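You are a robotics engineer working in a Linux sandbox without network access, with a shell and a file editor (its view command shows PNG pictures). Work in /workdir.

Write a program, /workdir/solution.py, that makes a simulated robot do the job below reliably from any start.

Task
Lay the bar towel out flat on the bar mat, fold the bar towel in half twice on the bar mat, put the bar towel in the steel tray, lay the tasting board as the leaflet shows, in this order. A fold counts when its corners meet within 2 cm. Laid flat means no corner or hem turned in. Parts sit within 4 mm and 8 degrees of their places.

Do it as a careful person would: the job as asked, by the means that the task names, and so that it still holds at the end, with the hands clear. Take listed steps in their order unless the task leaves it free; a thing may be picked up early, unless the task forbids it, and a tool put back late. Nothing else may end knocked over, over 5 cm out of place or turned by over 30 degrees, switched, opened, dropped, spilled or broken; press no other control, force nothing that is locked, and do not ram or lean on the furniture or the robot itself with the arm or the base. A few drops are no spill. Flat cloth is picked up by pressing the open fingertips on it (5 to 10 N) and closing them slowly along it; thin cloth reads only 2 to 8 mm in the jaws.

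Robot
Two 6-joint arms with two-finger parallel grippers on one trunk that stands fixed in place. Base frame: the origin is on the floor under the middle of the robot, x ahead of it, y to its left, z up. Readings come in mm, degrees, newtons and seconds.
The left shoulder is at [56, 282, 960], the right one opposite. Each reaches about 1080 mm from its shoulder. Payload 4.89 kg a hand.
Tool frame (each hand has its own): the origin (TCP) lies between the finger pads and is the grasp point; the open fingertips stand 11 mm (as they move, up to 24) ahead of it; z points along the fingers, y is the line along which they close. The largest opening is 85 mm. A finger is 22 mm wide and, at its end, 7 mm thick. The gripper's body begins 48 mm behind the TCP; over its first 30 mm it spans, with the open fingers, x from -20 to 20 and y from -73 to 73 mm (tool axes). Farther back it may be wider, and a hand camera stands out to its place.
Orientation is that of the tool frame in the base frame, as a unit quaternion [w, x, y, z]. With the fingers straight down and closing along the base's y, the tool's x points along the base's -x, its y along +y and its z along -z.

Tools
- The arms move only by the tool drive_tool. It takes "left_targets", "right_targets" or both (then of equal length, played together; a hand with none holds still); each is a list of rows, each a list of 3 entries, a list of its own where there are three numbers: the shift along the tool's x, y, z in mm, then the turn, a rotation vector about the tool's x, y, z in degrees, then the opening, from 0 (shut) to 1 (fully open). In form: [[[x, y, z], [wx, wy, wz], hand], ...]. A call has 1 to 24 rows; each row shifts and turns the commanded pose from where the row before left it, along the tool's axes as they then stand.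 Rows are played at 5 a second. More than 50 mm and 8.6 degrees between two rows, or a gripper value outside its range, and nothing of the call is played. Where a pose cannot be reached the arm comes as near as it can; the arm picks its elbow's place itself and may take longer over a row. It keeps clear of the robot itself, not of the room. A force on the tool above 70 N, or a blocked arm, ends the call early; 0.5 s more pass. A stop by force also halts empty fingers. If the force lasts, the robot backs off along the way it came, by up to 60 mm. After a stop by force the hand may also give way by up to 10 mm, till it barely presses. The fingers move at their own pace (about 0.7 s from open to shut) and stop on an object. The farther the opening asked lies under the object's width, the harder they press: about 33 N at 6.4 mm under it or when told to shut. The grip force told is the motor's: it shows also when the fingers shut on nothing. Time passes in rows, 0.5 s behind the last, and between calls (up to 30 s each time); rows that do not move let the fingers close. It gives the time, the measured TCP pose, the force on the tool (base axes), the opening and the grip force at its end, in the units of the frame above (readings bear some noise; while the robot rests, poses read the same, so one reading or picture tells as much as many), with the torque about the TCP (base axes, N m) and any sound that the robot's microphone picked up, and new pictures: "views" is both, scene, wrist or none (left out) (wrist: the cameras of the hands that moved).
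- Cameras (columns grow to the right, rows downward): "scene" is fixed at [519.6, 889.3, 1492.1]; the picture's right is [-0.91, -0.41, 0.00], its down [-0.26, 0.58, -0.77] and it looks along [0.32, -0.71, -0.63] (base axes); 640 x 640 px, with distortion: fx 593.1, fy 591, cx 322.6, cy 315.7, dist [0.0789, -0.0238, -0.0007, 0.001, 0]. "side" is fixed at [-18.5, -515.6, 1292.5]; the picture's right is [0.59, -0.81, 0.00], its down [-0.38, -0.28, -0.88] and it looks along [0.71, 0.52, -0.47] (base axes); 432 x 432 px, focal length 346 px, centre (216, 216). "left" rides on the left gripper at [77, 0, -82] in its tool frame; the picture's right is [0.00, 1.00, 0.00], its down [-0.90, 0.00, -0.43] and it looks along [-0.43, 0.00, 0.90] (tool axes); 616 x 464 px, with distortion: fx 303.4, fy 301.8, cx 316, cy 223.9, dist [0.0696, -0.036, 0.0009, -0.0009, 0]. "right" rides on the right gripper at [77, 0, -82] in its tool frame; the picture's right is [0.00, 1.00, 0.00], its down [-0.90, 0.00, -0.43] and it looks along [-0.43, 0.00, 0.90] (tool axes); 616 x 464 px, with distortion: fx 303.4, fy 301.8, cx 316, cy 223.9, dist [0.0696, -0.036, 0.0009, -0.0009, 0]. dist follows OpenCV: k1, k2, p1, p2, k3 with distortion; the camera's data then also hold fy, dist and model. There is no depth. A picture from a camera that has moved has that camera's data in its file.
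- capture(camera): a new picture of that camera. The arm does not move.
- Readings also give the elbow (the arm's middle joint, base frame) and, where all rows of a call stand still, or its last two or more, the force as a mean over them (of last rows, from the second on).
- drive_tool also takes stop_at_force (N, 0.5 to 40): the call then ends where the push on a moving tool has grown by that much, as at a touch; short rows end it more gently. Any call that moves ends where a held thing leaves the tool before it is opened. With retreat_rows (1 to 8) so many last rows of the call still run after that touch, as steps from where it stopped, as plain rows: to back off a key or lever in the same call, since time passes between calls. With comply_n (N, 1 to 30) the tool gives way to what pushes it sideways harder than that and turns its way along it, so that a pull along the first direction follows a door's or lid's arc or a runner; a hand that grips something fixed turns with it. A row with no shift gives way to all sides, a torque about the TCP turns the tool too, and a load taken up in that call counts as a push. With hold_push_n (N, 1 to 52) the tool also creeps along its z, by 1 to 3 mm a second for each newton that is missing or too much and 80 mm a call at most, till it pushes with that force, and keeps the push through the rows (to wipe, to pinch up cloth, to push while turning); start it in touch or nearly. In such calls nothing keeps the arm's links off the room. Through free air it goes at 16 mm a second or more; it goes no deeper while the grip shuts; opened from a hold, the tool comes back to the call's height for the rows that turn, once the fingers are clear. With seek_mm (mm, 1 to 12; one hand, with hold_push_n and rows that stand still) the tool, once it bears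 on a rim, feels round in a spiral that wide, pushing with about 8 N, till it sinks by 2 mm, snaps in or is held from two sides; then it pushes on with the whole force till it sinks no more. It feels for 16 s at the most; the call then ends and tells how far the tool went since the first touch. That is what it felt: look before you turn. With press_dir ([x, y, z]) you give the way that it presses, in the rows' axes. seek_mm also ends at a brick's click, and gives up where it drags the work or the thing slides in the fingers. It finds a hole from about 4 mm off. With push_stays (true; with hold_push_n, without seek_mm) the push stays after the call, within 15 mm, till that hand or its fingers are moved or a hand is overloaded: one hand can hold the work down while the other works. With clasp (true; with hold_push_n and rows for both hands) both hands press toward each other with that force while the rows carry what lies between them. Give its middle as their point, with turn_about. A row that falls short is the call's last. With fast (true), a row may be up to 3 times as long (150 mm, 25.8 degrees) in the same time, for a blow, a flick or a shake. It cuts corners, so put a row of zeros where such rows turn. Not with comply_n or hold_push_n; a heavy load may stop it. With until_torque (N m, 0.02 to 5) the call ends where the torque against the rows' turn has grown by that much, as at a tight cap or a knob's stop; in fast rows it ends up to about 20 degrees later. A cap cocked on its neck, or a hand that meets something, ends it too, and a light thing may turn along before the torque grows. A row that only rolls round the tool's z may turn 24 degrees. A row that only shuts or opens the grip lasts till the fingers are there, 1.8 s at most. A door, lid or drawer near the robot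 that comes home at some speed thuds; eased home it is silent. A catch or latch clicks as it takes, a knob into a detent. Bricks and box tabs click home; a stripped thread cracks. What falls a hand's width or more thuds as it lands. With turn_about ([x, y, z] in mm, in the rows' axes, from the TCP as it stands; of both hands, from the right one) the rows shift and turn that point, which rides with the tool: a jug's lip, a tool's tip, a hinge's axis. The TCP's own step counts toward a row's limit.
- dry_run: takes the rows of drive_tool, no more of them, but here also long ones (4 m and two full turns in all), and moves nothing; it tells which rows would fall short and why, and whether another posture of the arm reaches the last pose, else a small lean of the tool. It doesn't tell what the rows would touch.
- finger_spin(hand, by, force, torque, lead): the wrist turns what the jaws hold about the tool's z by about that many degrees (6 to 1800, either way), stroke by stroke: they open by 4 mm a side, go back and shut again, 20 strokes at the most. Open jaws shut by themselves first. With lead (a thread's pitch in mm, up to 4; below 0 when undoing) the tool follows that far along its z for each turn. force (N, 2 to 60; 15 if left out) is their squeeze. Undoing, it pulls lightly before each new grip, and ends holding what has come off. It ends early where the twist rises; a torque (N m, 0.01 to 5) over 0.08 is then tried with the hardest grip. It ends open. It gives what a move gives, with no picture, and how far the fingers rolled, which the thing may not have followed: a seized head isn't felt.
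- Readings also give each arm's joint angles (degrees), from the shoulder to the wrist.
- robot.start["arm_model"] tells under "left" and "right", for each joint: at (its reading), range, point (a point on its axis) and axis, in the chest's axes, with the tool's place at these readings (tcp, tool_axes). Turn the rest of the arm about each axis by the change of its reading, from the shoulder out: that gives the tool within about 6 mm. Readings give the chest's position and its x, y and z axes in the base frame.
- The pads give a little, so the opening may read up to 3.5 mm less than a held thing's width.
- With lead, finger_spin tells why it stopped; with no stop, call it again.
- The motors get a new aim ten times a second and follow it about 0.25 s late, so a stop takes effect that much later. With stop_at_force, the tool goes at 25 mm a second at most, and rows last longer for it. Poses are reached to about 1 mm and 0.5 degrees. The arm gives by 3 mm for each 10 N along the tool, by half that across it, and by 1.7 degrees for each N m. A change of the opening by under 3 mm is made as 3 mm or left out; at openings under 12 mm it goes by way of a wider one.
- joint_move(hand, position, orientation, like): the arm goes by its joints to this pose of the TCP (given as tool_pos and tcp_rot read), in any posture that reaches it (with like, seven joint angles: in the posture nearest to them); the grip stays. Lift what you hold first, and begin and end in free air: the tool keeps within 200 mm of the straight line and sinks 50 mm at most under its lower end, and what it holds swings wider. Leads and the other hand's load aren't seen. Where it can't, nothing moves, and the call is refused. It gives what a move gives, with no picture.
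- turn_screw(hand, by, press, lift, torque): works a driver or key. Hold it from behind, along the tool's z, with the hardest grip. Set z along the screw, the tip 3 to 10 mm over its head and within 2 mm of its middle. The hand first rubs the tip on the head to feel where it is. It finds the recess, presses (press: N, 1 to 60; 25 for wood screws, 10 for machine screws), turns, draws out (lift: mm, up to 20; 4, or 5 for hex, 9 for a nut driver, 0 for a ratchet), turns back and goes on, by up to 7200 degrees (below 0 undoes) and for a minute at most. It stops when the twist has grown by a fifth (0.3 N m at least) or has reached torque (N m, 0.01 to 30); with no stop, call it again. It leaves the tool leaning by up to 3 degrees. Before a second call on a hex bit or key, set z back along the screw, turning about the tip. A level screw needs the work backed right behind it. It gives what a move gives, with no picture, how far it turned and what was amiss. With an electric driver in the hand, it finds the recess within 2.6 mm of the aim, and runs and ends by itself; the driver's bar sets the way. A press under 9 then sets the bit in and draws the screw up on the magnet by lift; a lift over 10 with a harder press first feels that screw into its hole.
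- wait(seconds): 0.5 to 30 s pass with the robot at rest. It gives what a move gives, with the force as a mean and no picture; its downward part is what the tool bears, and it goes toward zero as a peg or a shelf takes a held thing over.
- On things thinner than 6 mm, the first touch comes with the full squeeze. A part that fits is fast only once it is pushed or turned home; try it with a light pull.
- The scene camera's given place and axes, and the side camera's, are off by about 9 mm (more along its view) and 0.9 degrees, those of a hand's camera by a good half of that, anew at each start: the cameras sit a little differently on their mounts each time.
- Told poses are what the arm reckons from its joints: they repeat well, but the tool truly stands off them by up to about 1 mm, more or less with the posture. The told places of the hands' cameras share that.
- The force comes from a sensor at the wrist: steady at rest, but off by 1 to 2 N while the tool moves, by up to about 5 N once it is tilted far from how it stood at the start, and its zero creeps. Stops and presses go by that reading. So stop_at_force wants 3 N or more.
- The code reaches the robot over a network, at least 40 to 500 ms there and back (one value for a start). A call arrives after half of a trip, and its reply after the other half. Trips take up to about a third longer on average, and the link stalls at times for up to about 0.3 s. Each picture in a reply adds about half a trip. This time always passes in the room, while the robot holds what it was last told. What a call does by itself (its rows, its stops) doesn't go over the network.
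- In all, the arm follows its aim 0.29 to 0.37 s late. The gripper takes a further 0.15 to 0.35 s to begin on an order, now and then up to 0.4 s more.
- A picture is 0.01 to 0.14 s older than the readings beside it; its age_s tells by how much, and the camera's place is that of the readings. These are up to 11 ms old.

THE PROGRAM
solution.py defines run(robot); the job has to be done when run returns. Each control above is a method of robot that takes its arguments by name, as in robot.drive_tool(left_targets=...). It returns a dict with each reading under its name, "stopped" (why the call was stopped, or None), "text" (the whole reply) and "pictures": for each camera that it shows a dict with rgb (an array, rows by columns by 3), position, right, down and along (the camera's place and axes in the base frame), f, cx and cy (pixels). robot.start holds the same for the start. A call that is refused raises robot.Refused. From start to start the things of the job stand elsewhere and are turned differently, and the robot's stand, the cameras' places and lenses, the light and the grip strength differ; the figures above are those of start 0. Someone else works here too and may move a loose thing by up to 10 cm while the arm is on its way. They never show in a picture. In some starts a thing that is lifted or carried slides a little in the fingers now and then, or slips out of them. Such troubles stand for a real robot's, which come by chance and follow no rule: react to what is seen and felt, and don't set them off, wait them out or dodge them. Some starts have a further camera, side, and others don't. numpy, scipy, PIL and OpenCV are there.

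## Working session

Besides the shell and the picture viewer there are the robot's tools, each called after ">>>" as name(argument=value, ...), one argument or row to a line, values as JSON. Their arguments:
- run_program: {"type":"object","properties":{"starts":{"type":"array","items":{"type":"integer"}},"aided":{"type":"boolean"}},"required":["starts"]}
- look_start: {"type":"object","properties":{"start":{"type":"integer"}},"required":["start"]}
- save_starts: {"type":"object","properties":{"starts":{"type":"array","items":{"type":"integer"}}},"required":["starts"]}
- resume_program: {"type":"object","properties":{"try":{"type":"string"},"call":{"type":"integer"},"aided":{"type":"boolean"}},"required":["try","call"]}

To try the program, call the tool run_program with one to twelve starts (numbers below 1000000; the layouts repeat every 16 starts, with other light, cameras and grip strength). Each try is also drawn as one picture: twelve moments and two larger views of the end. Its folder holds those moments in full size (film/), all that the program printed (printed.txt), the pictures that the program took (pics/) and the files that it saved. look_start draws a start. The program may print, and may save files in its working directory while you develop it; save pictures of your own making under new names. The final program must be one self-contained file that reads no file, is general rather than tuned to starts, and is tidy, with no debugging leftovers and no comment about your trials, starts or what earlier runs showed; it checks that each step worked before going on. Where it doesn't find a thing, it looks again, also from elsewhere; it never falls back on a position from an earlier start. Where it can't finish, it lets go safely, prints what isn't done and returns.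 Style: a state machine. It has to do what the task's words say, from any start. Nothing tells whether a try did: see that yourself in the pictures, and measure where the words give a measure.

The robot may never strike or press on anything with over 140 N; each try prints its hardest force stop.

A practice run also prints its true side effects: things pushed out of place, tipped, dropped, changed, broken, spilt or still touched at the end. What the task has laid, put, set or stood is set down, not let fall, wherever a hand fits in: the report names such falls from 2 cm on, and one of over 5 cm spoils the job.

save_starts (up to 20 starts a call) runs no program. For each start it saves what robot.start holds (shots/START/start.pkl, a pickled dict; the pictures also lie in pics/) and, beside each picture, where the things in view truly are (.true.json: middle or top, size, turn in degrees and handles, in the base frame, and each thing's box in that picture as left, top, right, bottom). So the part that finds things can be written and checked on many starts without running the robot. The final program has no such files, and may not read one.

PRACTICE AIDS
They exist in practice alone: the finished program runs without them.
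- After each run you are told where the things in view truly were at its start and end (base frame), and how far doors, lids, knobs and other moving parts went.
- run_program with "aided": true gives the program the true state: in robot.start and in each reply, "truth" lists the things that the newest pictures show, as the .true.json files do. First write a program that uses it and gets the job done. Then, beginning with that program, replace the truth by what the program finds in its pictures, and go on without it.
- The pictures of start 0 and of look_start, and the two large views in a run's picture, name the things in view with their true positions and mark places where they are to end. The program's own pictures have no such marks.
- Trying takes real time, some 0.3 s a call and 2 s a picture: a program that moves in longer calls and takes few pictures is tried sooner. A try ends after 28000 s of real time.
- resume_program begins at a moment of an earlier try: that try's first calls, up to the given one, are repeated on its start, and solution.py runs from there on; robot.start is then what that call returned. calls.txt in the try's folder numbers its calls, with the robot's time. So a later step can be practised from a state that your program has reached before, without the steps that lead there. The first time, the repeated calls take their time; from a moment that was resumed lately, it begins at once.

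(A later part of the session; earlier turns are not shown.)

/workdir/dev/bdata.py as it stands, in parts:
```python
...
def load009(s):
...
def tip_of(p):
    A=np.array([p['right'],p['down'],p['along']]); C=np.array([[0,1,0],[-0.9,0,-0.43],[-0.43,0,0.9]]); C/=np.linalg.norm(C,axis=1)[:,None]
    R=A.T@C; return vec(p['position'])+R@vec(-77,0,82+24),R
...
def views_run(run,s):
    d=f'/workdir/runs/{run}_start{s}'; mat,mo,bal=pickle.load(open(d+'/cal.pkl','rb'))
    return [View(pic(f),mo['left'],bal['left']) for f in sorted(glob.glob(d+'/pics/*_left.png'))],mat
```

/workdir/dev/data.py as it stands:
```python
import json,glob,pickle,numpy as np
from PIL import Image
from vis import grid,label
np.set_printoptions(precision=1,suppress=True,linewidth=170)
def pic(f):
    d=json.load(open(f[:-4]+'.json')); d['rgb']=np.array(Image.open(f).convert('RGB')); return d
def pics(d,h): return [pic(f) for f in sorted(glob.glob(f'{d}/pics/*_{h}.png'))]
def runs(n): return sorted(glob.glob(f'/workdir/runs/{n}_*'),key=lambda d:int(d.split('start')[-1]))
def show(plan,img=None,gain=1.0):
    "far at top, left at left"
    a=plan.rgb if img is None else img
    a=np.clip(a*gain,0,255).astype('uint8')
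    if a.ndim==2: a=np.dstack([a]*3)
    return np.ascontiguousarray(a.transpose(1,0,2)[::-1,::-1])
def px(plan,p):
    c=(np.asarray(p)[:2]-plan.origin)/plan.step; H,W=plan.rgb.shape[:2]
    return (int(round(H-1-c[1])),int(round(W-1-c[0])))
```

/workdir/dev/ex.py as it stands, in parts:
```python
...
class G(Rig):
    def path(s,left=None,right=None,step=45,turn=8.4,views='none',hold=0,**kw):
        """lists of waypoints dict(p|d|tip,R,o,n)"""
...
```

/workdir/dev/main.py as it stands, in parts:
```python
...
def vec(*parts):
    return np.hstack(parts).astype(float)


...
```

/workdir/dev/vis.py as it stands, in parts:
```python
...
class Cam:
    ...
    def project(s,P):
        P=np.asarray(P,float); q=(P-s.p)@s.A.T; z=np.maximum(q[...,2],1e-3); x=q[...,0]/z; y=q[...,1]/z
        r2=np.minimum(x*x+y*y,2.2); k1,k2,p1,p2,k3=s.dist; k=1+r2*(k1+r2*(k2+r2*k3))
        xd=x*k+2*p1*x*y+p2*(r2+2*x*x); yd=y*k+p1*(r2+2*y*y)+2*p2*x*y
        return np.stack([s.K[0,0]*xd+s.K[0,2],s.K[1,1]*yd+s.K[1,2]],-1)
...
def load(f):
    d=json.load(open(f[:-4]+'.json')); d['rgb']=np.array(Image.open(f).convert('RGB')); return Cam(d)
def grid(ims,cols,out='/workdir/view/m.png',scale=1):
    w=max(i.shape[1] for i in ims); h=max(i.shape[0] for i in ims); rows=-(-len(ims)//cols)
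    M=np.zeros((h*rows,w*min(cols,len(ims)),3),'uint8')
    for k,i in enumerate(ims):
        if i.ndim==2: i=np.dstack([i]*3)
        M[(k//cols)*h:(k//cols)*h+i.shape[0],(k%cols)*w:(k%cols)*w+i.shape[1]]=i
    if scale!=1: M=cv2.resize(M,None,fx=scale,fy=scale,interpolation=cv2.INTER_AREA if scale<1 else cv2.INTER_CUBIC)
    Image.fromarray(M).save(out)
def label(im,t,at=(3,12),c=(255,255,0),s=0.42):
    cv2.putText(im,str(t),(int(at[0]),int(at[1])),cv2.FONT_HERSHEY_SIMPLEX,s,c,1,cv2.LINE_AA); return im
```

```bash
cd /workdir; cat dev/harness.py; cat runs/031_start84/solution.py; cat dev/sum.py; cat dev/see.sh; cat dev/mont.py; cat runs/042_start88/solution.py; nproc; free -g
```

```text
import sys,os,time,pickle,random,traceback
import numpy as np, cv2
import main
from main import *
from data import show,px,label
from PIL import Image
np.set_printoptions(precision=0,suppress=True,linewidth=200)
LOG=open('log.txt','a'); CALLS=open('spy.txt','a'); T0=time.time()
START=int(os.getcwd().split('start')[-1].split('_')[0])
def log(*a): print(*a,file=LOG,flush=True)
class Spy:
    "logs replies and keeps the newest truth"
    def __init__(s,robot): s._r=robot; s.start=robot.start; s.Refused=robot.Refused; s.truth={}; s.t=0; s.n=0; s.last=robot.start; s._take(robot.start)
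    def _take(s,r):
        if isinstance(r.get('truth'),list):
            for t in r['truth']: s.truth[t['name']]=t
        if 'left_tool_pos' in r: s.last=r
        s.t=r.get('time',s.t)
    def __getattr__(s,k):
        f=getattr(s._r,k)
        def call(**kw):
            r=f(**kw); s.n+=1; s._take(r)
            ex=[l for l in r['text'].split('\n') if l and not l.startswith(('stops so far','hardest press','time','left_','right_','chest','left joints','right joints')) and 'as was asked' not in l]
            if k!='capture': print(s.n,f"{s.t:.1f}",k,*[f"{h[0]} {np.array(r[h+'_tool_pos'])} o{r[h+'_opening']:.1f} g{r[h+'_grip_force']:.0f} f{np.array(r[h+'_ft_force'])}" for h in HANDS],r['stopped'] or '',file=CALLS,flush=True)
            if ex and k!='capture': log(f'   !! {s.n}',' | '.join(ex)[:260])
            return r
        return call
    def towel(s):
        t=s.truth.get('bar towel')
        return '' if not t else ' '.join('(%d %d %d)'%tuple(c) for c in t['own_corners'])+f" open {t['lies_open']} top {t['top_z']:.0f}"
    def note(s,*a):
        r=s.last
        log(f'{s.t:.0f}s #{s.n}',*[round(x,1) if isinstance(x,float) else x for x in a],f"o {r['left_opening']:.1f} {r['right_opening']:.1f}")
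def draw(t,title='',truth=None,gain=1.3,crop=None):
    im=show(t.plan,gain=gain)
    if t.found:
        for c in t.corners:
            cv2.circle(im,px(t.plan,c.point),3,(255,0,255),1); q=px(t.plan,c.tip); label(im,f'{c.clean:.2f}',(q[0]-15,q[1]-6),(255,255,255),0.5)
    if truth:
        for c in truth['own_corners']: cv2.circle(im,px(t.plan,c),2,(255,0,0),-1)
    if crop is not None:
        q=px(t.plan,crop); im=np.ascontiguousarray(im[max(q[1]-200,0):q[1]+200,max(q[0]-240,0):q[0]+240])
    return label(im,title,(3,15),s=0.55)
N=[0]
def snap(spy,t,title,crop=(795,-10)):
    Image.fromarray(draw(t,f'{START} {N[0]} {title}',spy.truth.get('bar towel'),crop=crop)).save(f'top{N[0]:02d}.png'); 
    log(f'== {N[0]} {title} t{spy.t:.0f} #{spy.n} real{time.time()-T0:.0f}',spy.towel()); N[0]+=1
def begin(robot):
    spy=Spy(robot); main.note=spy.note
    return spy
def resumed(robot,cal):
    if 'arm_model' not in robot.start: robot.start['arm_model']=pickle.load(open('/workdir/shots/0/start.pkl','rb'))['arm_model']
    spy=begin(robot); arms=Arms(spy)
    mat,arms.mounts,arms.balance=pickle.load(open(cal,'rb'))
    return spy,arms,mat
def facing(box,angle):
    "the same box, its first side the one nearest to this heading"
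    k=round(wrap(angle-box.angle)/90)
    return Box(box.middle,wrap(box.angle+90*k),box.size[::-1] if k%2 else box.size,box.z)

def variant():
    "pops the first line of the queue"
    L=open('/workdir/dev/queue.txt').read().strip().split('\n')
    open('/workdir/dev/queue.txt','w').write('\n'.join(L[1:] or L[:1])+'\n')
    log('VARIANT',L[0]); return eval('dict('+L[0]+')')
def spread(spy):
    c=np.array(spy.truth['bar towel']['own_corners'])[:,:2]
    return round(max(length(a-b) for a in c for b in c))
def spread3(spy):
    c=np.array(spy.truth['bar towel']['own_corners'])
    return round(max(length(a-b) for a in c for b in c))
def peeker(spy):
    def peek(t=None):
        ims=[]
        for h in HANDS:
            im=Image.fromarray(np.clip(spy.capture(camera=h)['pictures'][h]['rgb']*1.3,0,255).astype(np.uint8)).crop((116,160,516,460))
            ims.append(np.array(im.rotate(90 if h=='left' else -90,expand=True)))
        Image.fromarray(np.hstack(ims)).save(f'peek{spy.n:03d}.png')
        log('peek',spy.towel())
    return peek
def snapper(spy,w):
    def sn(title,tray=False):
        if tray: w.arms.move({'left':To(vec(600,100,1000),hand_axes())})
        t=w.see() if not tray else w.see_closely('right',vec(725,-375))
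        snap(spy,t,title,crop=(735,-10) if not tray else (725,-375))
        if not t.found: return
        box,share=fit_box(t.outline); box=facing(box,0)
        log(box.middle,round(box.angle,1),box.size,round(share,2),np.ptp(box.local(t.outline),axis=0),'SPREAD',spread(spy),spread3(spy)); return box
    return sn
import sys
sys.path.insert(0,'/workdir/dev')
from harness import *
def run(robot):
    spy=begin(robot); arms=Arms(spy); rnd=random.Random(START)
    mat=survey(arms)
    pickle.dump((mat,arms.mounts,arms.balance),open('cal.pkl','wb'))
    w=Folding(arms,mat); row=[0]; state=['flat']
    def sn(t,title=''):
        if t is None: t=w.see() if state[0]!='tray' else w.see_closely('right',vec(725,-375))
        snap(spy,t,title,crop=(795,-10) if state[0]!='tray' else (725,-375))
        if state[0]!='flat': log('SPREAD',spread(spy),spread3(spy))
        if time.time()-T0>2400 and state[0]=='flat': raise Trouble('time')
        return t
    def remedy(w,t):
        box,share=fit_box(t.outline); box=facing(box,0)
        gaps=[np.linalg.norm(t.outline-c,axis=1).min() for c in box.corners()]
        if t.area<0.94*TOWEL_SIZE.prod() or max(gaps)<8.5 or max(gaps)>30 or row[0]>=3 or (np.abs(np.sort(box.size)-np.sort(TOWEL_SIZE))>9).any():
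            row[0]=0; return False
        k=int(np.argmax(gaps)); way,side=[(1,1),(-1,1),(-1,-1),(1,-1)][k]; hand='left' if side>0 else 'right'; c=box.corners()[k]
        if row[0]==0:
            for j,(off,yaw) in enumerate((((-70,0),0),((-20,-side*70),side*75))):
                tip=vec(c+off,mat.z+45); ax=arms.leaning(hand,tip,yaw,least=24)
                if ax is None: continue
                arms.move({OTHER[hand]:To(over_mat(mat,-150,-side*300,300),hand_axes(0))})
                v=arms.look({hand:(tip,ax)})[0]; u=v.project(vec(c,mat.z)).astype(int)
                Image.fromarray(np.clip(v.rgb*1.3,0,255).astype(np.uint8)).crop((u[0]-70,u[1]-70,u[0]+70,u[1]+70)).rotate(180).resize((420,420),Image.BICUBIC).save(f'ear{N[0]:02d}_{j}.png')
                arms.move({hand:To(by=(0,0,100))})
        row[0]+=1
        mode=rnd.choice(['press','side','side','diag','diag']); force=8 if mode=='press' else rnd.choice([3,6])
        log('REMEDY',mode,force,'corner',way,side,np.round(gaps))
        ins,dep={'press':(12,10),'side':(55,8),'diag':(50,40)}[mode]
        st=Stance(box.world((way*(box.size[0]/2-dep),0)),box.angle,box.size[1]-2*ins)
        st=w.eased(st,60) or w.eased(st)
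        if not st: return False
        shift=vec(box.axes.T@{'press':(0,0),'side':(0,side*62),'diag':(way*46,side*56)}[mode],0)
        if w.both(w.at(st.but(up=60),gap=0),To(),w.at(st.but(up=5),step=25)):
            w.both(To(rows=3),{hand:To(by=shift,step=8),OTHER[hand]:To()},To(),hold_push_n=force)
        w.rise(); return True
    main.snapshot=sn; main.remedy=remedy
    PAR.update(inset=rnd.choice([13,24])); log(PAR)
    try:
      for attempt in range(3):
        state[0]='flat'; box=w.flatten(); log('FLAT',box); state[0]='f1'
        if not w.fold_first(box): log('FAIL fold1'); continue
        t=sn(None,'fold1'); box,share=fit_box(t.outline); box=facing(box,0); log(box,share,np.ptp(box.local(t.outline),axis=0))
        if not w.fold_second(box): log('FAIL fold2'); continue
        t=sn(None,'fold2'); box,share=fit_box(t.outline); box=facing(box,0); log(box,share,np.ptp(box.local(t.outline),axis=0))
        if spread(spy)>40: continue
        state[0]='tray'; ok=w.stow(box,Box(vec(725,-375),0,vec(184,234),744))
        sn(None,'tray'); log('TRAY',ok); break
    except Trouble as e: log('TROUBLE',e)
import sys,glob,re
run=sys.argv[1]
for d in sorted(glob.glob(f'/workdir/runs/{run}_*'),key=lambda d:int(d.split('start')[-1].split('_')[0])):
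    out=[]
    for l in open(d+'/log.txt'):
        l=l.strip()
        if l.startswith('=='):
            m=re.search(r'== (\d+) (\w*) t.*open ([\d.]+) top (\d+)',l)
            if m: out.append(f"{m[1]}{m[2] and ':'+m[2]}={float(m[3])*100:.0f}")
        elif ' pair ' in l: out.append('>' if ' 1 o' in l else '<')
        elif 'MISS' in l: out.append('MISS')
        elif 'LOST' in l: out.append('LOST')
        elif l.startswith('REMEDY'): out.append('['+' '.join(l.split()[1:3])+']')
        elif l.startswith('SPREAD'): out.append('('+'/'.join(l.split()[1:])+')')
        elif l.startswith('{'): out.append(l.replace("'",'').replace(' ',''))
        elif l.startswith(('FLAT','FAIL','TROUBLE','TRAY')): out.append(l.split(' Box')[0])
        elif l.startswith('!!'): out.append('!')
    print(d.split('start')[-1],' '.join(out))
cd /workdir; d=$(ls -d runs/*/ | tail -1); cat $d/log.txt | cut -c1-200; [ -n "$1" ] && cat $d/spy.txt | cut -c1-160; python3 dev/mont.py -c 3 -s 1 $(ls $d/peek* $d/top0[1-9].png 2>/dev/null); date
import sys,os
from PIL import Image,ImageDraw
def mont(files,out,cols=3,scale=1.0,crop=None):
    ims=[]
    for f in files:
        im=Image.open(f).convert('RGB')
        if crop: im=im.crop(crop)
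        if scale!=1: im=im.resize((int(im.width*scale),int(im.height*scale)),Image.LANCZOS)
        ImageDraw.Draw(im).text((3,3),'/'.join(f.split('/')[-3::2]),fill=(255,255,0)); ims.append(im)
    w=max(i.width for i in ims); h=max(i.height for i in ims); rows=-(-len(ims)//cols)
    M=Image.new('RGB',(w*min(cols,len(ims)),h*rows))
    for k,i in enumerate(ims): M.paste(i,((k%cols)*w,(k//cols)*h))
    M.save(out)
if __name__=='__main__':
    a=sys.argv[1:]; o={}
    while a[0].startswith('-'):
        k=a.pop(0); v=a.pop(0)
        if k=='-c': o['cols']=int(v)
        if k=='-s': o['scale']=float(v)
        if k=='-r': o['crop']=tuple(map(int,v.split(',')))
        if k=='-o': o['out']=v
    o.setdefault('out','/workdir/view/m.png'); mont(a,**o)
import sys
sys.path.insert(0,'/workdir/dev')
from harness import *
def run(robot):
    spy,arms,mat=resumed(robot,'/workdir/runs/031_start88/cal.pkl')
    w=Folding(arms,mat); w.table_edge=-210.
    peek=main.snapshot=peeker(spy); sn=snapper(spy,w)
    PAR.update(D=24,deep=30,tilt4=58,slide=30,fwd=8,lift=36,tilt5=38,mid=24,sp=10,fwd2=12,lift2=48)
    box=sn('fold2')
    log(w.stow(box,Box(vec(725,-375),0,vec(184,234),744))); sn('tray',True)
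2
               total        used        free      shared  buff/cache   available
Mem:               3           0           3           0           0           3
Swap:              0           0           0
```

```bash
cd /workdir; cat dev/data.py; ls runs/043_start98 runs/043_start98/pics | head -70; sed -n 1,45p runs/043_start98/log.txt | cut -c1-170; ls dev; ls -d runs/009*
```

```text
import json,glob,pickle,numpy as np
from PIL import Image
from vis import grid,label
np.set_printoptions(precision=1,suppress=True,linewidth=170)
def pic(f):
    d=json.load(open(f[:-4]+'.json')); d['rgb']=np.array(Image.open(f).convert('RGB')); return d
def pics(d,h): return [pic(f) for f in sorted(glob.glob(f'{d}/pics/*_{h}.png'))]
def runs(n): return sorted(glob.glob(f'/workdir/runs/{n}_*'),key=lambda d:int(d.split('start')[-1]))
def show(plan,img=None,gain=1.0):
    "far at top, left at left"
    a=plan.rgb if img is None else img
    a=np.clip(a*gain,0,255).astype('uint8')
    if a.ndim==2: a=np.dstack([a]*3)
    return np.ascontiguousarray(a.transpose(1,0,2)[::-1,::-1])
def px(plan,p):
    c=(np.asarray(p)[:2]-plan.origin)/plan.step; H,W=plan.rgb.shape[:2]
    return (int(round(H-1-c[1])),int(round(W-1-c[0])))
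runs/043_start98:
cal.pkl
calls.txt
film
film.png
log.txt
pics
printed.txt
solution.py
spy.txt

runs/043_start98/pics:
000_left.json
000_left.png
000_right.json
000_right.png
000_scene.json
000_scene.png
000_side.json
000_side.png
001_left.json
001_left.png
001_right.json
001_right.png
002_left.json
002_left.png
002_right.json
002_right.png
003_left.json
003_left.png
003_right.json
003_right.png
005_left.json
005_left.png
005_right.json
005_right.png
014_left.json
014_left.png
015_left.json
015_left.png
017_left.json
017_left.png
018_left.json
018_left.png
019_left.json
019_left.png
021_left.json
021_left.png
022_left.json
022_left.png
024_left.json
024_left.png
025_left.json
025_left.png
027_left.json
027_left.png
028_left.json
028_left.png
030_left.json
030_left.png
031_left.json
031_left.png
037_left.json
037_left.png
040_left.json
040_left.png
044_left.json
044_left.png
045_left.json
045_left.png
35s #11 board [706. 371.   0.] 1.0 o 85.2 0.0
37s #12 leaflet 1.0 ('yellow', 'red', 'black', 'blue') o 85.2 0.0
39s #13 leaflet 1.0 ('yellow', 'red', 'black', 'blue') o 85.2 0.0
44s #15 found taster glass yellow [904. 351.   0.] 0.8 o 85.2 0.0
44s #15 found taster glass black [822. 484.   0.] 0.4 o 85.2 0.0
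44s #15 found taster glass red [801. 560.   0.] 0.8 o 85.2 0.0
44s #15 found taster glass blue [893. 472.   0.] 0.8 o 85.2 0.0
56s #17 found taster glass black [884. 467.   0.] 0.4 o 85.2 0.0
64s #19 found taster glass black [909. 458.   0.] 0.4 o 85.2 0.0
73s #21 found taster glass black [953. 349.   0.] 0.4 o 85.2 0.0
TAKE yellow taster glass ([902.0, 350.0, 776.0], -88.0, 0)
80s #22 close yellow [903. 351.   0.] 0.7 o 85.2 0.0
89s #25 gripped True o 46.0 0.0
   true ([902.0, 350.0, 776.0], -88.0, 0)
   hover ([724.0, 469.0, 821.0], -17.0, 0) tip [724.2, 470.5, 816.5]
94s #26 seat [705.4, 370.5, -0.0] 0.7 [705.4, 370.5, -0.0] 0.7 o 46.0 0.0
94s #26 in hand [2.2, -0.5, -3.1, 0.0] 0.8 o 46.0 0.0
   rim ([723.0, 471.0, 799.0], -17.0, 0) tip [723.7, 471.4, 795.5]
100s #29 down 9.5 [-0. -1.  1.] o 46.0 0.0
   put ([723.0, 469.0, 786.0], -17.0, 0) tip [723.8, 472.0, 862.1]
110s #33 found taster glass blue [893. 472.   0.] 0.8 o 85.2 0.0
110s #33 found taster glass black [823. 483.   0.] 0.4 o 85.2 0.0
110s #33 found taster glass red [802. 560.   0.] 0.8 o 85.2 0.0
120s #35 found taster glass black [884. 467.   0.] 0.4 o 85.2 0.0
127s #37 found taster glass black [909. 457.   0.] 0.4 o 85.2 0.0
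136s #39 found taster glass black [834. 587.   0.] 0.3 o 85.2 0.0
TAKE red taster glass ([800.0, 558.0, 776.0], -74.0, 0)
143s #40 close red [801. 560.   0.] 0.7 o 85.2 0.0
152s #43 gripped True o 44.8 0.0
   true ([800.0, 559.0, 776.0], -75.0, 0)
   hover ([724.0, 402.0, 820.0], -4.0, 1) tip [723.9, 402.9, 815.2]
157s #44 seat [705.4, 370.8, -0.2] 0.8 [705.4, 370.6, -0.2] 0.7 o 44.8 0.0
157s #44 in hand [1.7, 0.6, -1.2, 0.0] 0.8 o 44.8 0.0
   rim ([724.0, 403.0, 802.0], -5.0, 1) tip [724.0, 403.8, 796.8]
164s #47 down 2.6 [-1. -0.  0.] o 44.8 0.0
   put ([724.0, 403.0, 786.0], -5.0, 0) tip [723.8, 403.7, 856.0]
173s #51 found taster glass blue [893. 472.   0.] 0.8 o 85.2 0.0
173s #51 found taster glass black [822. 484.   0.] 0.3 o 85.2 0.0
183s #53 found taster glass black [883. 467.   0.] 0.4 o 85.2 0.0
190s #55 found taster glass black [910. 457.   0.] 0.4 o 85.2 0.0
198s #57 found taster glass black [873. 466.   0.] 0.4 o 85.2 0.0
TAKE blue taster glass ([891.0, 470.0, 776.0], -103.0, 0)
205s #58 close blue [892. 472.   0.] 0.8 o 85.2 0.0
214s #61 gripped True o 44.8 0.0
   true ([891.0, 471.0, 776.0], -103.0, 0)
__pycache__
base.py
bdata.py
build.py
data.py
ex.py
fake.py
harness.py
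last.sh
main.py
mont.py
pick.py
queue.txt
see.sh
sum.py
t_cal.py
t_col.py
t_pair.py
t_plan.py
t_tow.py
vis.py
xlay.py
runs/009_start48
runs/009_start49
runs/009_start50
runs/009_start51
runs/009_start52
runs/009_start53
runs/009_start54
runs/009_start55
runs/009_start56
runs/009_start57
```

```bash
cd /workdir; cat > dev/finds.py <<'EOF'
from bdata import *
def finds():
    "(start, kind name, two views, table, {colour:(x,y,yaw)})"
    f='/workdir/dev/finds.pkl'
    out=[]
    for d in runs('043'):
        s=int(d.split('start')[-1]); V,mat=views_run('043',s)
        tips=np.array([tip_of(v.picture)[0] for v in V]); table=mat.z-4
        pairs=[i for i in range(len(V)-1) if abs(tips[i][2]-table-215)<3 and abs(tips[i][1]-300)<12 and abs(tips[i+1][1]-470)<12 and abs(tips[i][0]-755)<12]
        T={}; order=[]
        for l in open(d+'/log.txt'):
            m=re.match(r'TAKE (\w+) (\w+ \w+) (\(.*\))',l)
            if m and (m[2],m[1]) not in T: c=ast.literal_eval(m[3]); T[m[2],m[1]]=vec(c[0][:2],c[1])
        out.append((s,[V[i:i+2] for i in pairs],table,T))
    return out
if __name__=='__main__':
    for s,p,t,T in finds(): print(s,len(p),{k:v.tolist() for k,v in T.items()})
EOF
python3 dev/finds.py; cat runs/043_start98/printed.txt | head; ls runs/043_start98/film; python3 - <<'EOF'
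import sys; sys.path.insert(0,'/workdir/dev')
from bdata import *
V,mat,T=load009(48)
for v in V: print(tip_of(v.picture)[0])
print(T.keys()); print(T['black taster glass'])
EOF
```

```text
96 8 {('taster glass', 'yellow'): [897.0, 330.0, -69.0], ('taster glass', 'red'): [783.0, 565.0, -75.0], ('taster glass', 'black'): [905.0, 250.0, -104.0], ('taster glass', 'blue'): [928.0, 400.0, -86.0], ('name block', 'yellow'): [850.0, 413.0, -92.0], ('name block', 'red'): [839.0, 244.0, -122.0], ('name block', 'black'): [809.0, 465.0, -112.0], ('name block', 'blue'): [807.0, 364.0, -97.0]}
97 7 {('taster glass', 'yellow'): [930.0, 329.0, -81.0], ('taster glass', 'red'): [944.0, 486.0, -79.0], ('taster glass', 'black'): [954.0, 247.0, -100.0], ('taster glass', 'blue'): [951.0, 413.0, -109.0], ('name block', 'yellow'): [849.0, 390.0, -112.0], ('name block', 'black'): [843.0, 460.0, -49.0], ('name block', 'blue'): [820.0, 312.0, -109.0], ('name block', 'red'): [800.0, 247.0, -99.0]}
98 4 {('taster glass', 'yellow'): [902.0, 350.0, -88.0], ('taster glass', 'red'): [800.0, 558.0, -74.0], ('taster glass', 'blue'): [891.0, 470.0, -103.0]}
99 5 {('taster glass', 'yellow'): [871.0, 341.0, -93.0], ('taster glass', 'red'): [891.0, 544.0, -57.0], ('taster glass', 'black'): [873.0, 248.0, -84.0], ('taster glass', 'blue'): [908.0, 436.0, -66.0]}
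100 8 {('taster glass', 'yellow'): [920.0, 331.0, -107.0], ('taster glass', 'red'): [842.0, 567.0, -74.0], ('taster glass', 'black'): [928.0, 248.0, -95.0], ('taster glass', 'blue'): [892.0, 417.0, -96.0], ('name block', 'yellow'): [828.0, 399.0, -109.0], ('name block', 'red'): [860.0, 258.0, -106.0], ('name block', 'black'): [842.0, 496.0, -120.0], ('name block', 'blue'): [795.0, 243.0, -109.0]}
101 8 {('taster glass', 'yellow'): [938.0, 353.0, -81.0], ('taster glass', 'red'): [959.0, 512.0, -91.0], ('taster glass', 'black'): [905.0, 234.0, -62.0], ('taster glass', 'blue'): [920.0, 436.0, -113.0], ('name block', 'yellow'): [875.0, 358.0, -107.0], ('name block', 'red'): [800.0, 259.0, -108.0], ('name block', 'black'): [796.0, 512.0, -62.0], ('name block', 'blue'): [805.0, 371.0, -108.0]}
102 8 {('taster glass', 'yellow'): [934.0, 344.0, -85.0], ('taster glass', 'red'): [905.0, 523.0, -56.0], ('taster glass', 'black'): [923.0, 246.0, -122.0], ('taster glass', 'blue'): [883.0, 443.0, -100.0], ('name block', 'yellow'): [861.0, 363.0, -108.0], ('name block', 'red'): [848.0, 233.0, -87.0], ('name block', 'black'): [822.0, 529.0, -113.0], ('name block', 'blue'): [808.0, 378.0, -90.0]}
103 5 {('taster glass', 'yellow'): [915.0, 321.0, -89.0], ('taster glass', 'red'): [868.0, 527.0, -96.0], ('taster glass', 'blue'): [878.0, 392.0, -120.0]}
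104 8 {('taster glass', 'yellow'): [902.0, 334.0, -111.0], ('taster glass', 'red'): [935.0, 518.0, -68.0], ('taster glass', 'black'): [944.0, 226.0, -124.0], ('taster glass', 'blue'): [967.0, 418.0, -104.0], ('name block', 'yellow'): [793.0, 395.0, -84.0], ('name block', 'red'): [787.0, 236.0, -101.0], ('name block', 'black'): [898.0, 432.0, -110.0], ('name block', 'blue'): [838.0, 288.0, -87.0]}
105 14 {('taster glass', 'yellow'): [965.0, 345.0, -90.0], ('taster glass', 'red'): [944.0, 523.0, -81.0], ('taster glass', 'black'): [879.0, 237.0, -52.0], ('taster glass', 'blue'): [970.0, 414.0, -100.0], ('name block', 'black'): [890.0, 406.0, -126.0]}
106 8 {('taster glass', 'yellow'): [900.0, 346.0, -101.0], ('taster glass', 'red'): [908.0, 506.0, -63.0], ('taster glass', 'black'): [902.0, 275.0, -85.0], ('taster glass', 'blue'): [881.0, 413.0, -88.0], ('name block', 'yellow'): [801.0, 421.0, -84.0], ('name block', 'red'): [789.0, 228.0, -92.0], ('name block', 'black'): [835.0, 509.0, -66.0], ('name block', 'blue'): [801.0, 350.0, -64.0]}
107 8 {('taster glass', 'yellow'): [890.0, 323.0, -86.0], ('taster glass', 'red'): [838.0, 567.0, -100.0], ('taster glass', 'black'): [875.0, 251.0, -87.0], ('taster glass', 'blue'): [918.0, 409.0, -62.0], ('name block', 'yellow'): [952.0, 323.0, -68.0], ('name block', 'red'): [809.0, 259.0, -129.0], ('name block', 'black'): [826.0, 446.0, -64.0], ('name block', 'blue'): [930.0, 240.0, -91.0]}
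00_0s.png
01_20s.png
02_35s.png
03_61s.png
04_80s.png
05_100s.png
06_117s.png
07_143s.png
08_160s.png
09_190s.png
10_219s.png
11_260s.png
[382.2 628.5 969.2]
[ 648.6  300.2 1036.2]
[791.2 280.6 995.7]
[791.5 280.4 915.5]
[790.8 391.9 997. ]
[ 719.3  130.  1053.7]
[871.8 329.7 937. ]
[860.9 289.7 904.9]
[860.4 480.4 904.8]
[804.4 400.6 875.1]
[696.9 369.8 845.9]
[717.  300.  824.5]
[716.4 440.8 824.8]
dict_keys(['bar towel', 'bar mat', 'towel tray', 'yellow taster glass', 'yellow name block', 'red taster glass', 'red name block', 'black taster glass', 'black name block', 'blue taster glass', 'blue name block', 'tasting board', 'steel tray', 'leaflet', 'amber beer can', 'stout beer can'])
{'name': 'black taster glass', 'centre': [905.0, 250.0, 776.0], 'size': [47.0, 47.0, 72.0], 'yaw': -104.0, 'tilt': 0, 'foot_top_z': [740.0, 812.0]}
```

```bash
cd /workdir; ls shots; ls shots/2 shots/2/*; python3 - <<'EOF'
import json,glob
for s in range(16):
    T={}
    for f in glob.glob(f'/workdir/shots/{s}/**/*.true.json',recursive=True):
        d=json.load(open(f))
        for o in (d if isinstance(d,list) else d.get('things',[])): T[o['name']]=o
    print(s,' '.join(f"{n.split()[0][:3]}{n.split()[-1][0].upper()}({o['centre'][0]:.0f},{o['centre'][1]:.0f},{o['yaw']:.0f})" for n,o in T.items() if 'glass' in n or 'block' in n or 'can' in n))
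EOF
```

```text
0
1
10
11
12
13
14
15
2
3
4
5
6
7
8
9
shots/2/start.pkl

shots/2:
pics
start.pkl

shots/2/pics:
000_left.json
000_left.png
000_left.true.json
000_right.json
000_right.png
000_right.true.json
000_scene.json
000_scene.png
000_scene.true.json
000_side.json
000_side.png
000_side.true.json
0 yelG(897,330,-69) yelB(850,413,-92) redG(783,565,-75) redB(839,244,-122) blaG(905,250,-104) blaB(809,465,-112) bluG(928,400,-86) bluB(807,364,-97)
1 yelG(930,329,-81) yelB(849,390,-112) redG(944,486,-79) redB(800,247,-99) blaG(954,247,-100) blaB(843,460,-49) bluG(951,413,-109) bluB(820,312,-109)
2 yelG(902,350,-88) yelB(817,400,-75) redG(800,558,-74) redB(821,246,-89) blaG(891,227,-83) blaB(826,482,-92) bluG(891,470,-103) bluB(794,323,-101)
3 yelG(871,341,-93) yelB(929,344,-120) redG(891,544,-57) redB(821,230,-93) blaG(873,248,-84) blaB(822,449,-70) bluG(908,436,-66) bluB(804,319,-119)
4 yelG(920,331,-107) yelB(828,399,-109) redG(842,567,-74) redB(860,258,-106) blaG(928,248,-95) blaB(842,496,-120) bluG(892,417,-96) bluB(795,243,-109)
5 yelG(938,353,-81) yelB(875,358,-107) redG(959,512,-91) redB(800,259,-108) blaG(905,234,-62) blaB(796,512,-62) bluG(920,436,-113) bluB(805,371,-108)
6 yelG(934,344,-85) yelB(861,363,-108) redG(905,523,-56) redB(848,233,-87) blaG(923,246,-122) blaB(822,529,-113) bluG(883,443,-100) bluB(808,378,-90)
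7 yelG(915,321,-89) yelB(801,424,-74) redG(868,527,-96) redB(838,231,-115) blaG(898,225,-99) blaB(796,486,-89) bluG(878,392,-120) bluB(837,306,-76)
8 yelG(902,334,-111) yelB(793,395,-84) redG(935,518,-68) redB(787,236,-101) blaG(944,226,-124) blaB(898,432,-110) bluG(967,418,-104) bluB(838,288,-87)
9 yelG(965,345,-90) yelB(889,340,-70) redG(944,523,-81) redB(803,252,-75) blaG(879,237,-52) blaB(890,406,-126) bluG(970,414,-100) bluB(818,314,-124)
10 yelG(900,346,-101) yelB(801,421,-84) redG(908,506,-63) redB(789,228,-92) blaG(902,275,-85) blaB(835,509,-66) bluG(881,413,-88) bluB(801,350,-64)
11 yelG(890,323,-86) yelB(952,323,-68) redG(838,567,-100) redB(809,259,-129) blaG(875,251,-87) blaB(826,446,-64) bluG(918,409,-62) bluB(930,240,-91)
12 yelG(892,340,-98) yelB(812,401,-74) redG(899,512,-95) redB(799,268,-97) blaG(901,228,-100) blaB(821,512,-83) bluG(916,428,-101) bluB(801,337,-89)
13 yelG(900,335,-126) yelB(820,411,-96) redG(930,533,-77) redB(791,242,-110) blaG(901,232,-109) blaB(945,445,-102) bluG(892,411,-95) bluB(806,337,-87)
14 yelG(914,320,-91) yelB(810,396,-79) redG(912,545,-81) redB(857,290,-104) blaG(921,257,-91) blaB(795,516,-79) bluG(911,400,-94) bluB(808,289,-110)
15 yelG(975,332,-84) yelB(953,400,-77) redG(845,563,-105) redB(809,262,-86) blaG(932,251,-113) blaB(798,485,-99) bluG(881,442,-103) bluB(873,365,-89)
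```

```bash
cd /workdir; cat > dev/finds.py <<'EOF'
from bdata import *
def layout(s):
    T={}
    for f in glob.glob(f'/workdir/shots/{s%16}/pics/*.true.json'):
        d=json.load(open(f))
        for o in (d if isinstance(d,list) else d.get('things',[])): T[o['name']]=vec(o['centre'][:2],o.get('yaw',0))
    return T
def finds():
    "(start, pairs of views, table, truth)"
    out=[]
    for d in runs('043'):
        s=int(d.split('start')[-1]); V,mat=views_run('043',s)
        tips=np.array([tip_of(v.picture)[0] for v in V]); table=mat.z-4
        pairs=[i for i in range(len(V)-1) if abs(tips[i][2]-table-215)<3 and abs(tips[i][1]-300)<12 and abs(tips[i+1][1]-470)<12 and abs(tips[i][0]-755)<12]
        out.append((s,[V[i:i+2] for i in pairs],table,layout(s)))
    return out
EOF
cat > /tmp/t1.py <<'EOF'
import sys; sys.path.insert(0,'/workdir/dev')
from finds import *
rows=[]
for s,pairs,table,T in finds():
    ims=[]
    for name,z,k in (('black taster glass',40,0),('black name block',16,1)):
        v=pairs[0][k]; u=v.project(vec(T[name][:2],table+z)).astype(int)
        im=np.pad(np.clip(v.rgb*1.2,0,255).astype('uint8'),((60,60),(60,60),(0,0)))[u[1]+60-50:u[1]+60+50,u[0]+60-50:u[0]+60+50]
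        ims.append(label(cv2.resize(im,None,fx=2,fy=2,interpolation=cv2.INTER_CUBIC),str(s)))
    rows+=ims
Image.fromarray(grid(rows,6)).save('/workdir/view/m.png')
EOF
cat dev/vis.py; python3 /tmp/t1.py
```

```text
import json, math, numpy as np, cv2
from PIL import Image
class Cam:
    def __init__(s,pic):
        s.rgb=np.asarray(pic['rgb']); s.p=np.array(pic['position'],float)
        s.A=np.array([pic['right'],pic['down'],pic['along']],float)
        s.K=np.array([[pic['f'],0,pic['cx']],[0,pic.get('fy',pic['f']),pic['cy']],[0,0,1.]]); s.dist=np.array(pic.get('dist',[0]*5),float)
    def project(s,P):
        P=np.asarray(P,float); q=(P-s.p)@s.A.T; z=np.maximum(q[...,2],1e-3); x=q[...,0]/z; y=q[...,1]/z
        r2=np.minimum(x*x+y*y,2.2); k1,k2,p1,p2,k3=s.dist; k=1+r2*(k1+r2*(k2+r2*k3))
        xd=x*k+2*p1*x*y+p2*(r2+2*x*x); yd=y*k+p1*(r2+2*y*y)+2*p2*x*y
        return np.stack([s.K[0,0]*xd+s.K[0,2],s.K[1,1]*yd+s.K[1,2]],-1)
    def rays(s,uv):
        uv=np.asarray(uv,float); n=cv2.undistortPointsIter(uv.reshape(-1,1,2),s.K,s.dist,None,None,(3,20,1e-6)).reshape(-1,2)
        return (np.c_[n,np.ones(len(n))]@s.A).reshape(*uv.shape[:-1],3)
    def on_plane(s,uv,z):
        d=s.rays(uv); return s.p+d*((z-s.p[2])/d[...,2])[...,None]
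    def top(s,x0,x1,y0,y1,z=745,mm=1.0,img=None):
        """picture from above: rows run from far (x1) to near, columns from left (y1) to right"""
        X,Y=np.meshgrid(np.arange(x1,x0,-mm),np.arange(y1,y0,-mm),indexing='ij')
        uv=s.project(np.stack([X,Y,np.full(X.shape,float(z))],-1)).astype('float32')
        return cv2.remap(s.rgb if img is None else img,uv[...,0],uv[...,1],cv2.INTER_CUBIC if img is None else cv2.INTER_LINEAR)
def load(f):
    d=json.load(open(f[:-4]+'.json')); d['rgb']=np.array(Image.open(f).convert('RGB')); return Cam(d)
def grid(ims,cols,out='/workdir/view/m.png',scale=1):
    w=max(i.shape[1] for i in ims); h=max(i.shape[0] for i in ims); rows=-(-len(ims)//cols)
    M=np.zeros((h*rows,w*min(cols,len(ims)),3),'uint8')
    for k,i in enumerate(ims):
        if i.ndim==2: i=np.dstack([i]*3)
        M[(k//cols)*h:(k//cols)*h+i.shape[0],(k%cols)*w:(k%cols)*w+i.shape[1]]=i
    if scale!=1: M=cv2.resize(M,None,fx=scale,fy=scale,interpolation=cv2.INTER_AREA if scale<1 else cv2.INTER_CUBIC)
    Image.fromarray(M).save(out)
def label(im,t,at=(3,12),c=(255,255,0),s=0.42):
    cv2.putText(im,str(t),(int(at[0]),int(at[1])),cv2.FONT_HERSHEY_SIMPLEX,s,c,1,cv2.LINE_AA); return imTraceback (most recent call last):
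  File "/tmp/t1.py", line 4, in <module>
    for s,pairs,table,T in finds():
                           ~~~~~^^
  File "/workdir/dev/finds.py", line 15, in finds
    out.append((s,[V[i:i+2] for i in pairs],table,layout(s)))
                                                  ~~~~~~^^^
  File "/workdir/dev/finds.py", line 6, in layout
    for o in (d if isinstance(d,list) else d.get('things',[])): T[o['name']]=vec(o['centre'][:2],o.get('yaw',0))
                                                                                 ~^^^^^^^^^^
KeyError: 'centre'
```

View /workdir/view/m.png

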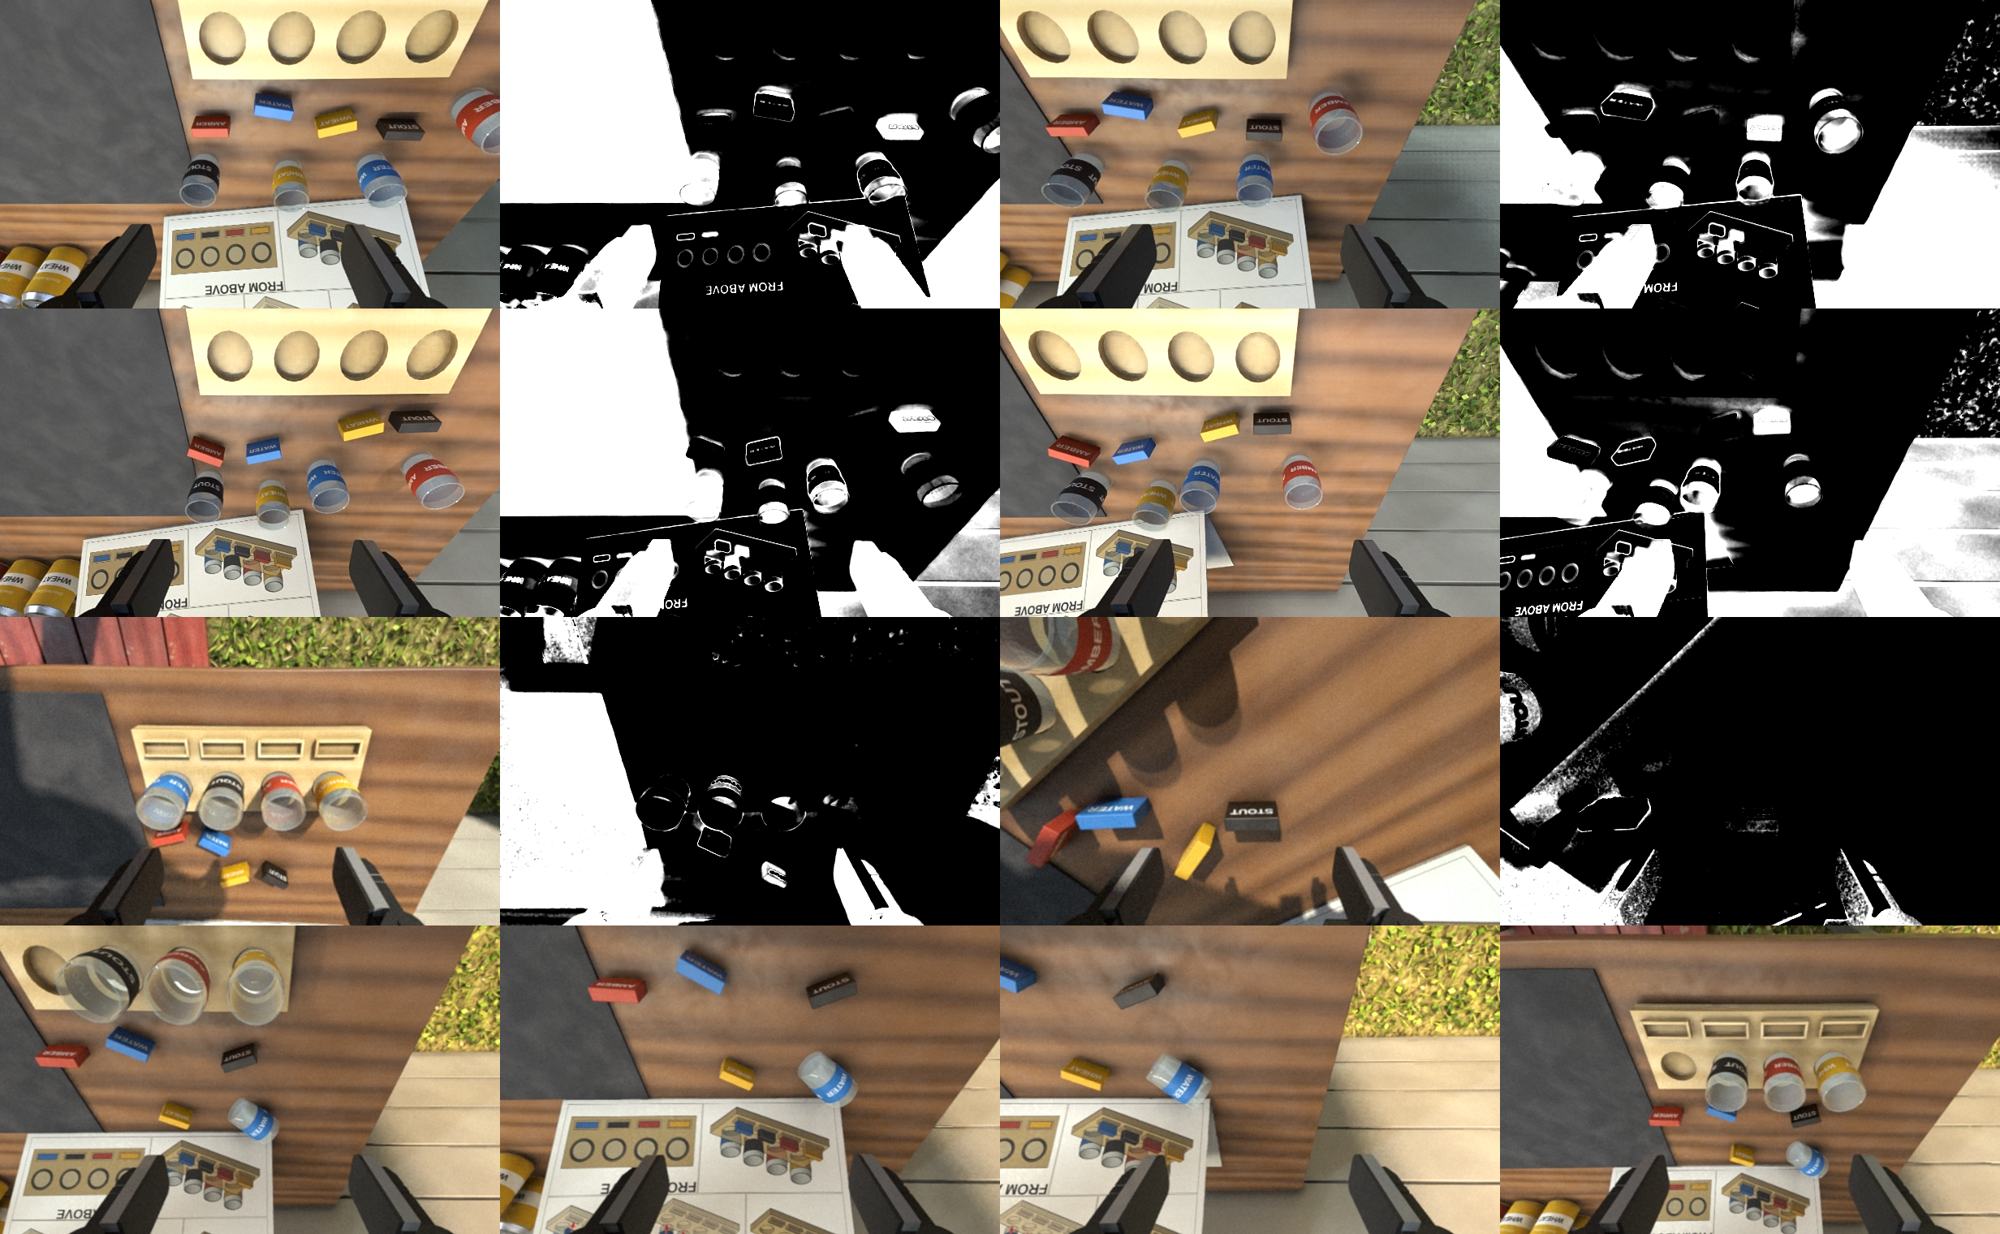

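```bash
cd /workdir; sed -i "s/for o in (d if isinstance(d,list) else d.get('things',\[\])): T\[o\['name'\]\]=vec(o\['centre'\]\[:2\],o.get('yaw',0))/for o in (d if isinstance(d,list) else d.get('things',[])):\n            if 'centre' in o: T[o['name']]=vec(o['centre'][:2],o.get('yaw',0))/" dev/finds.py
cat > /tmp/t1.py <<'EOF'
import sys; sys.path.insert(0,'/workdir/dev')
from finds import *
rows=[]
for s,pairs,table,T in finds():
    for name,z,k in (('black taster glass',40,0),('black name block',16,1)):
        v=pairs[0][k]; u=v.project(vec(T[name][:2],table+z)).astype(int)
        im=np.pad(np.clip(v.rgb*1.2,0,255).astype('uint8'),((60,60),(60,60),(0,0)))[u[1]+60-50:u[1]+60+50,u[0]+60-50:u[0]+60+50]
        rows.append(label(cv2.resize(im,None,fx=2.5,fy=2.5,interpolation=cv2.INTER_CUBIC),str(s)))
grid(rows,6)
EOF
python3 /tmp/t1.py
```

```text
(no output)
```

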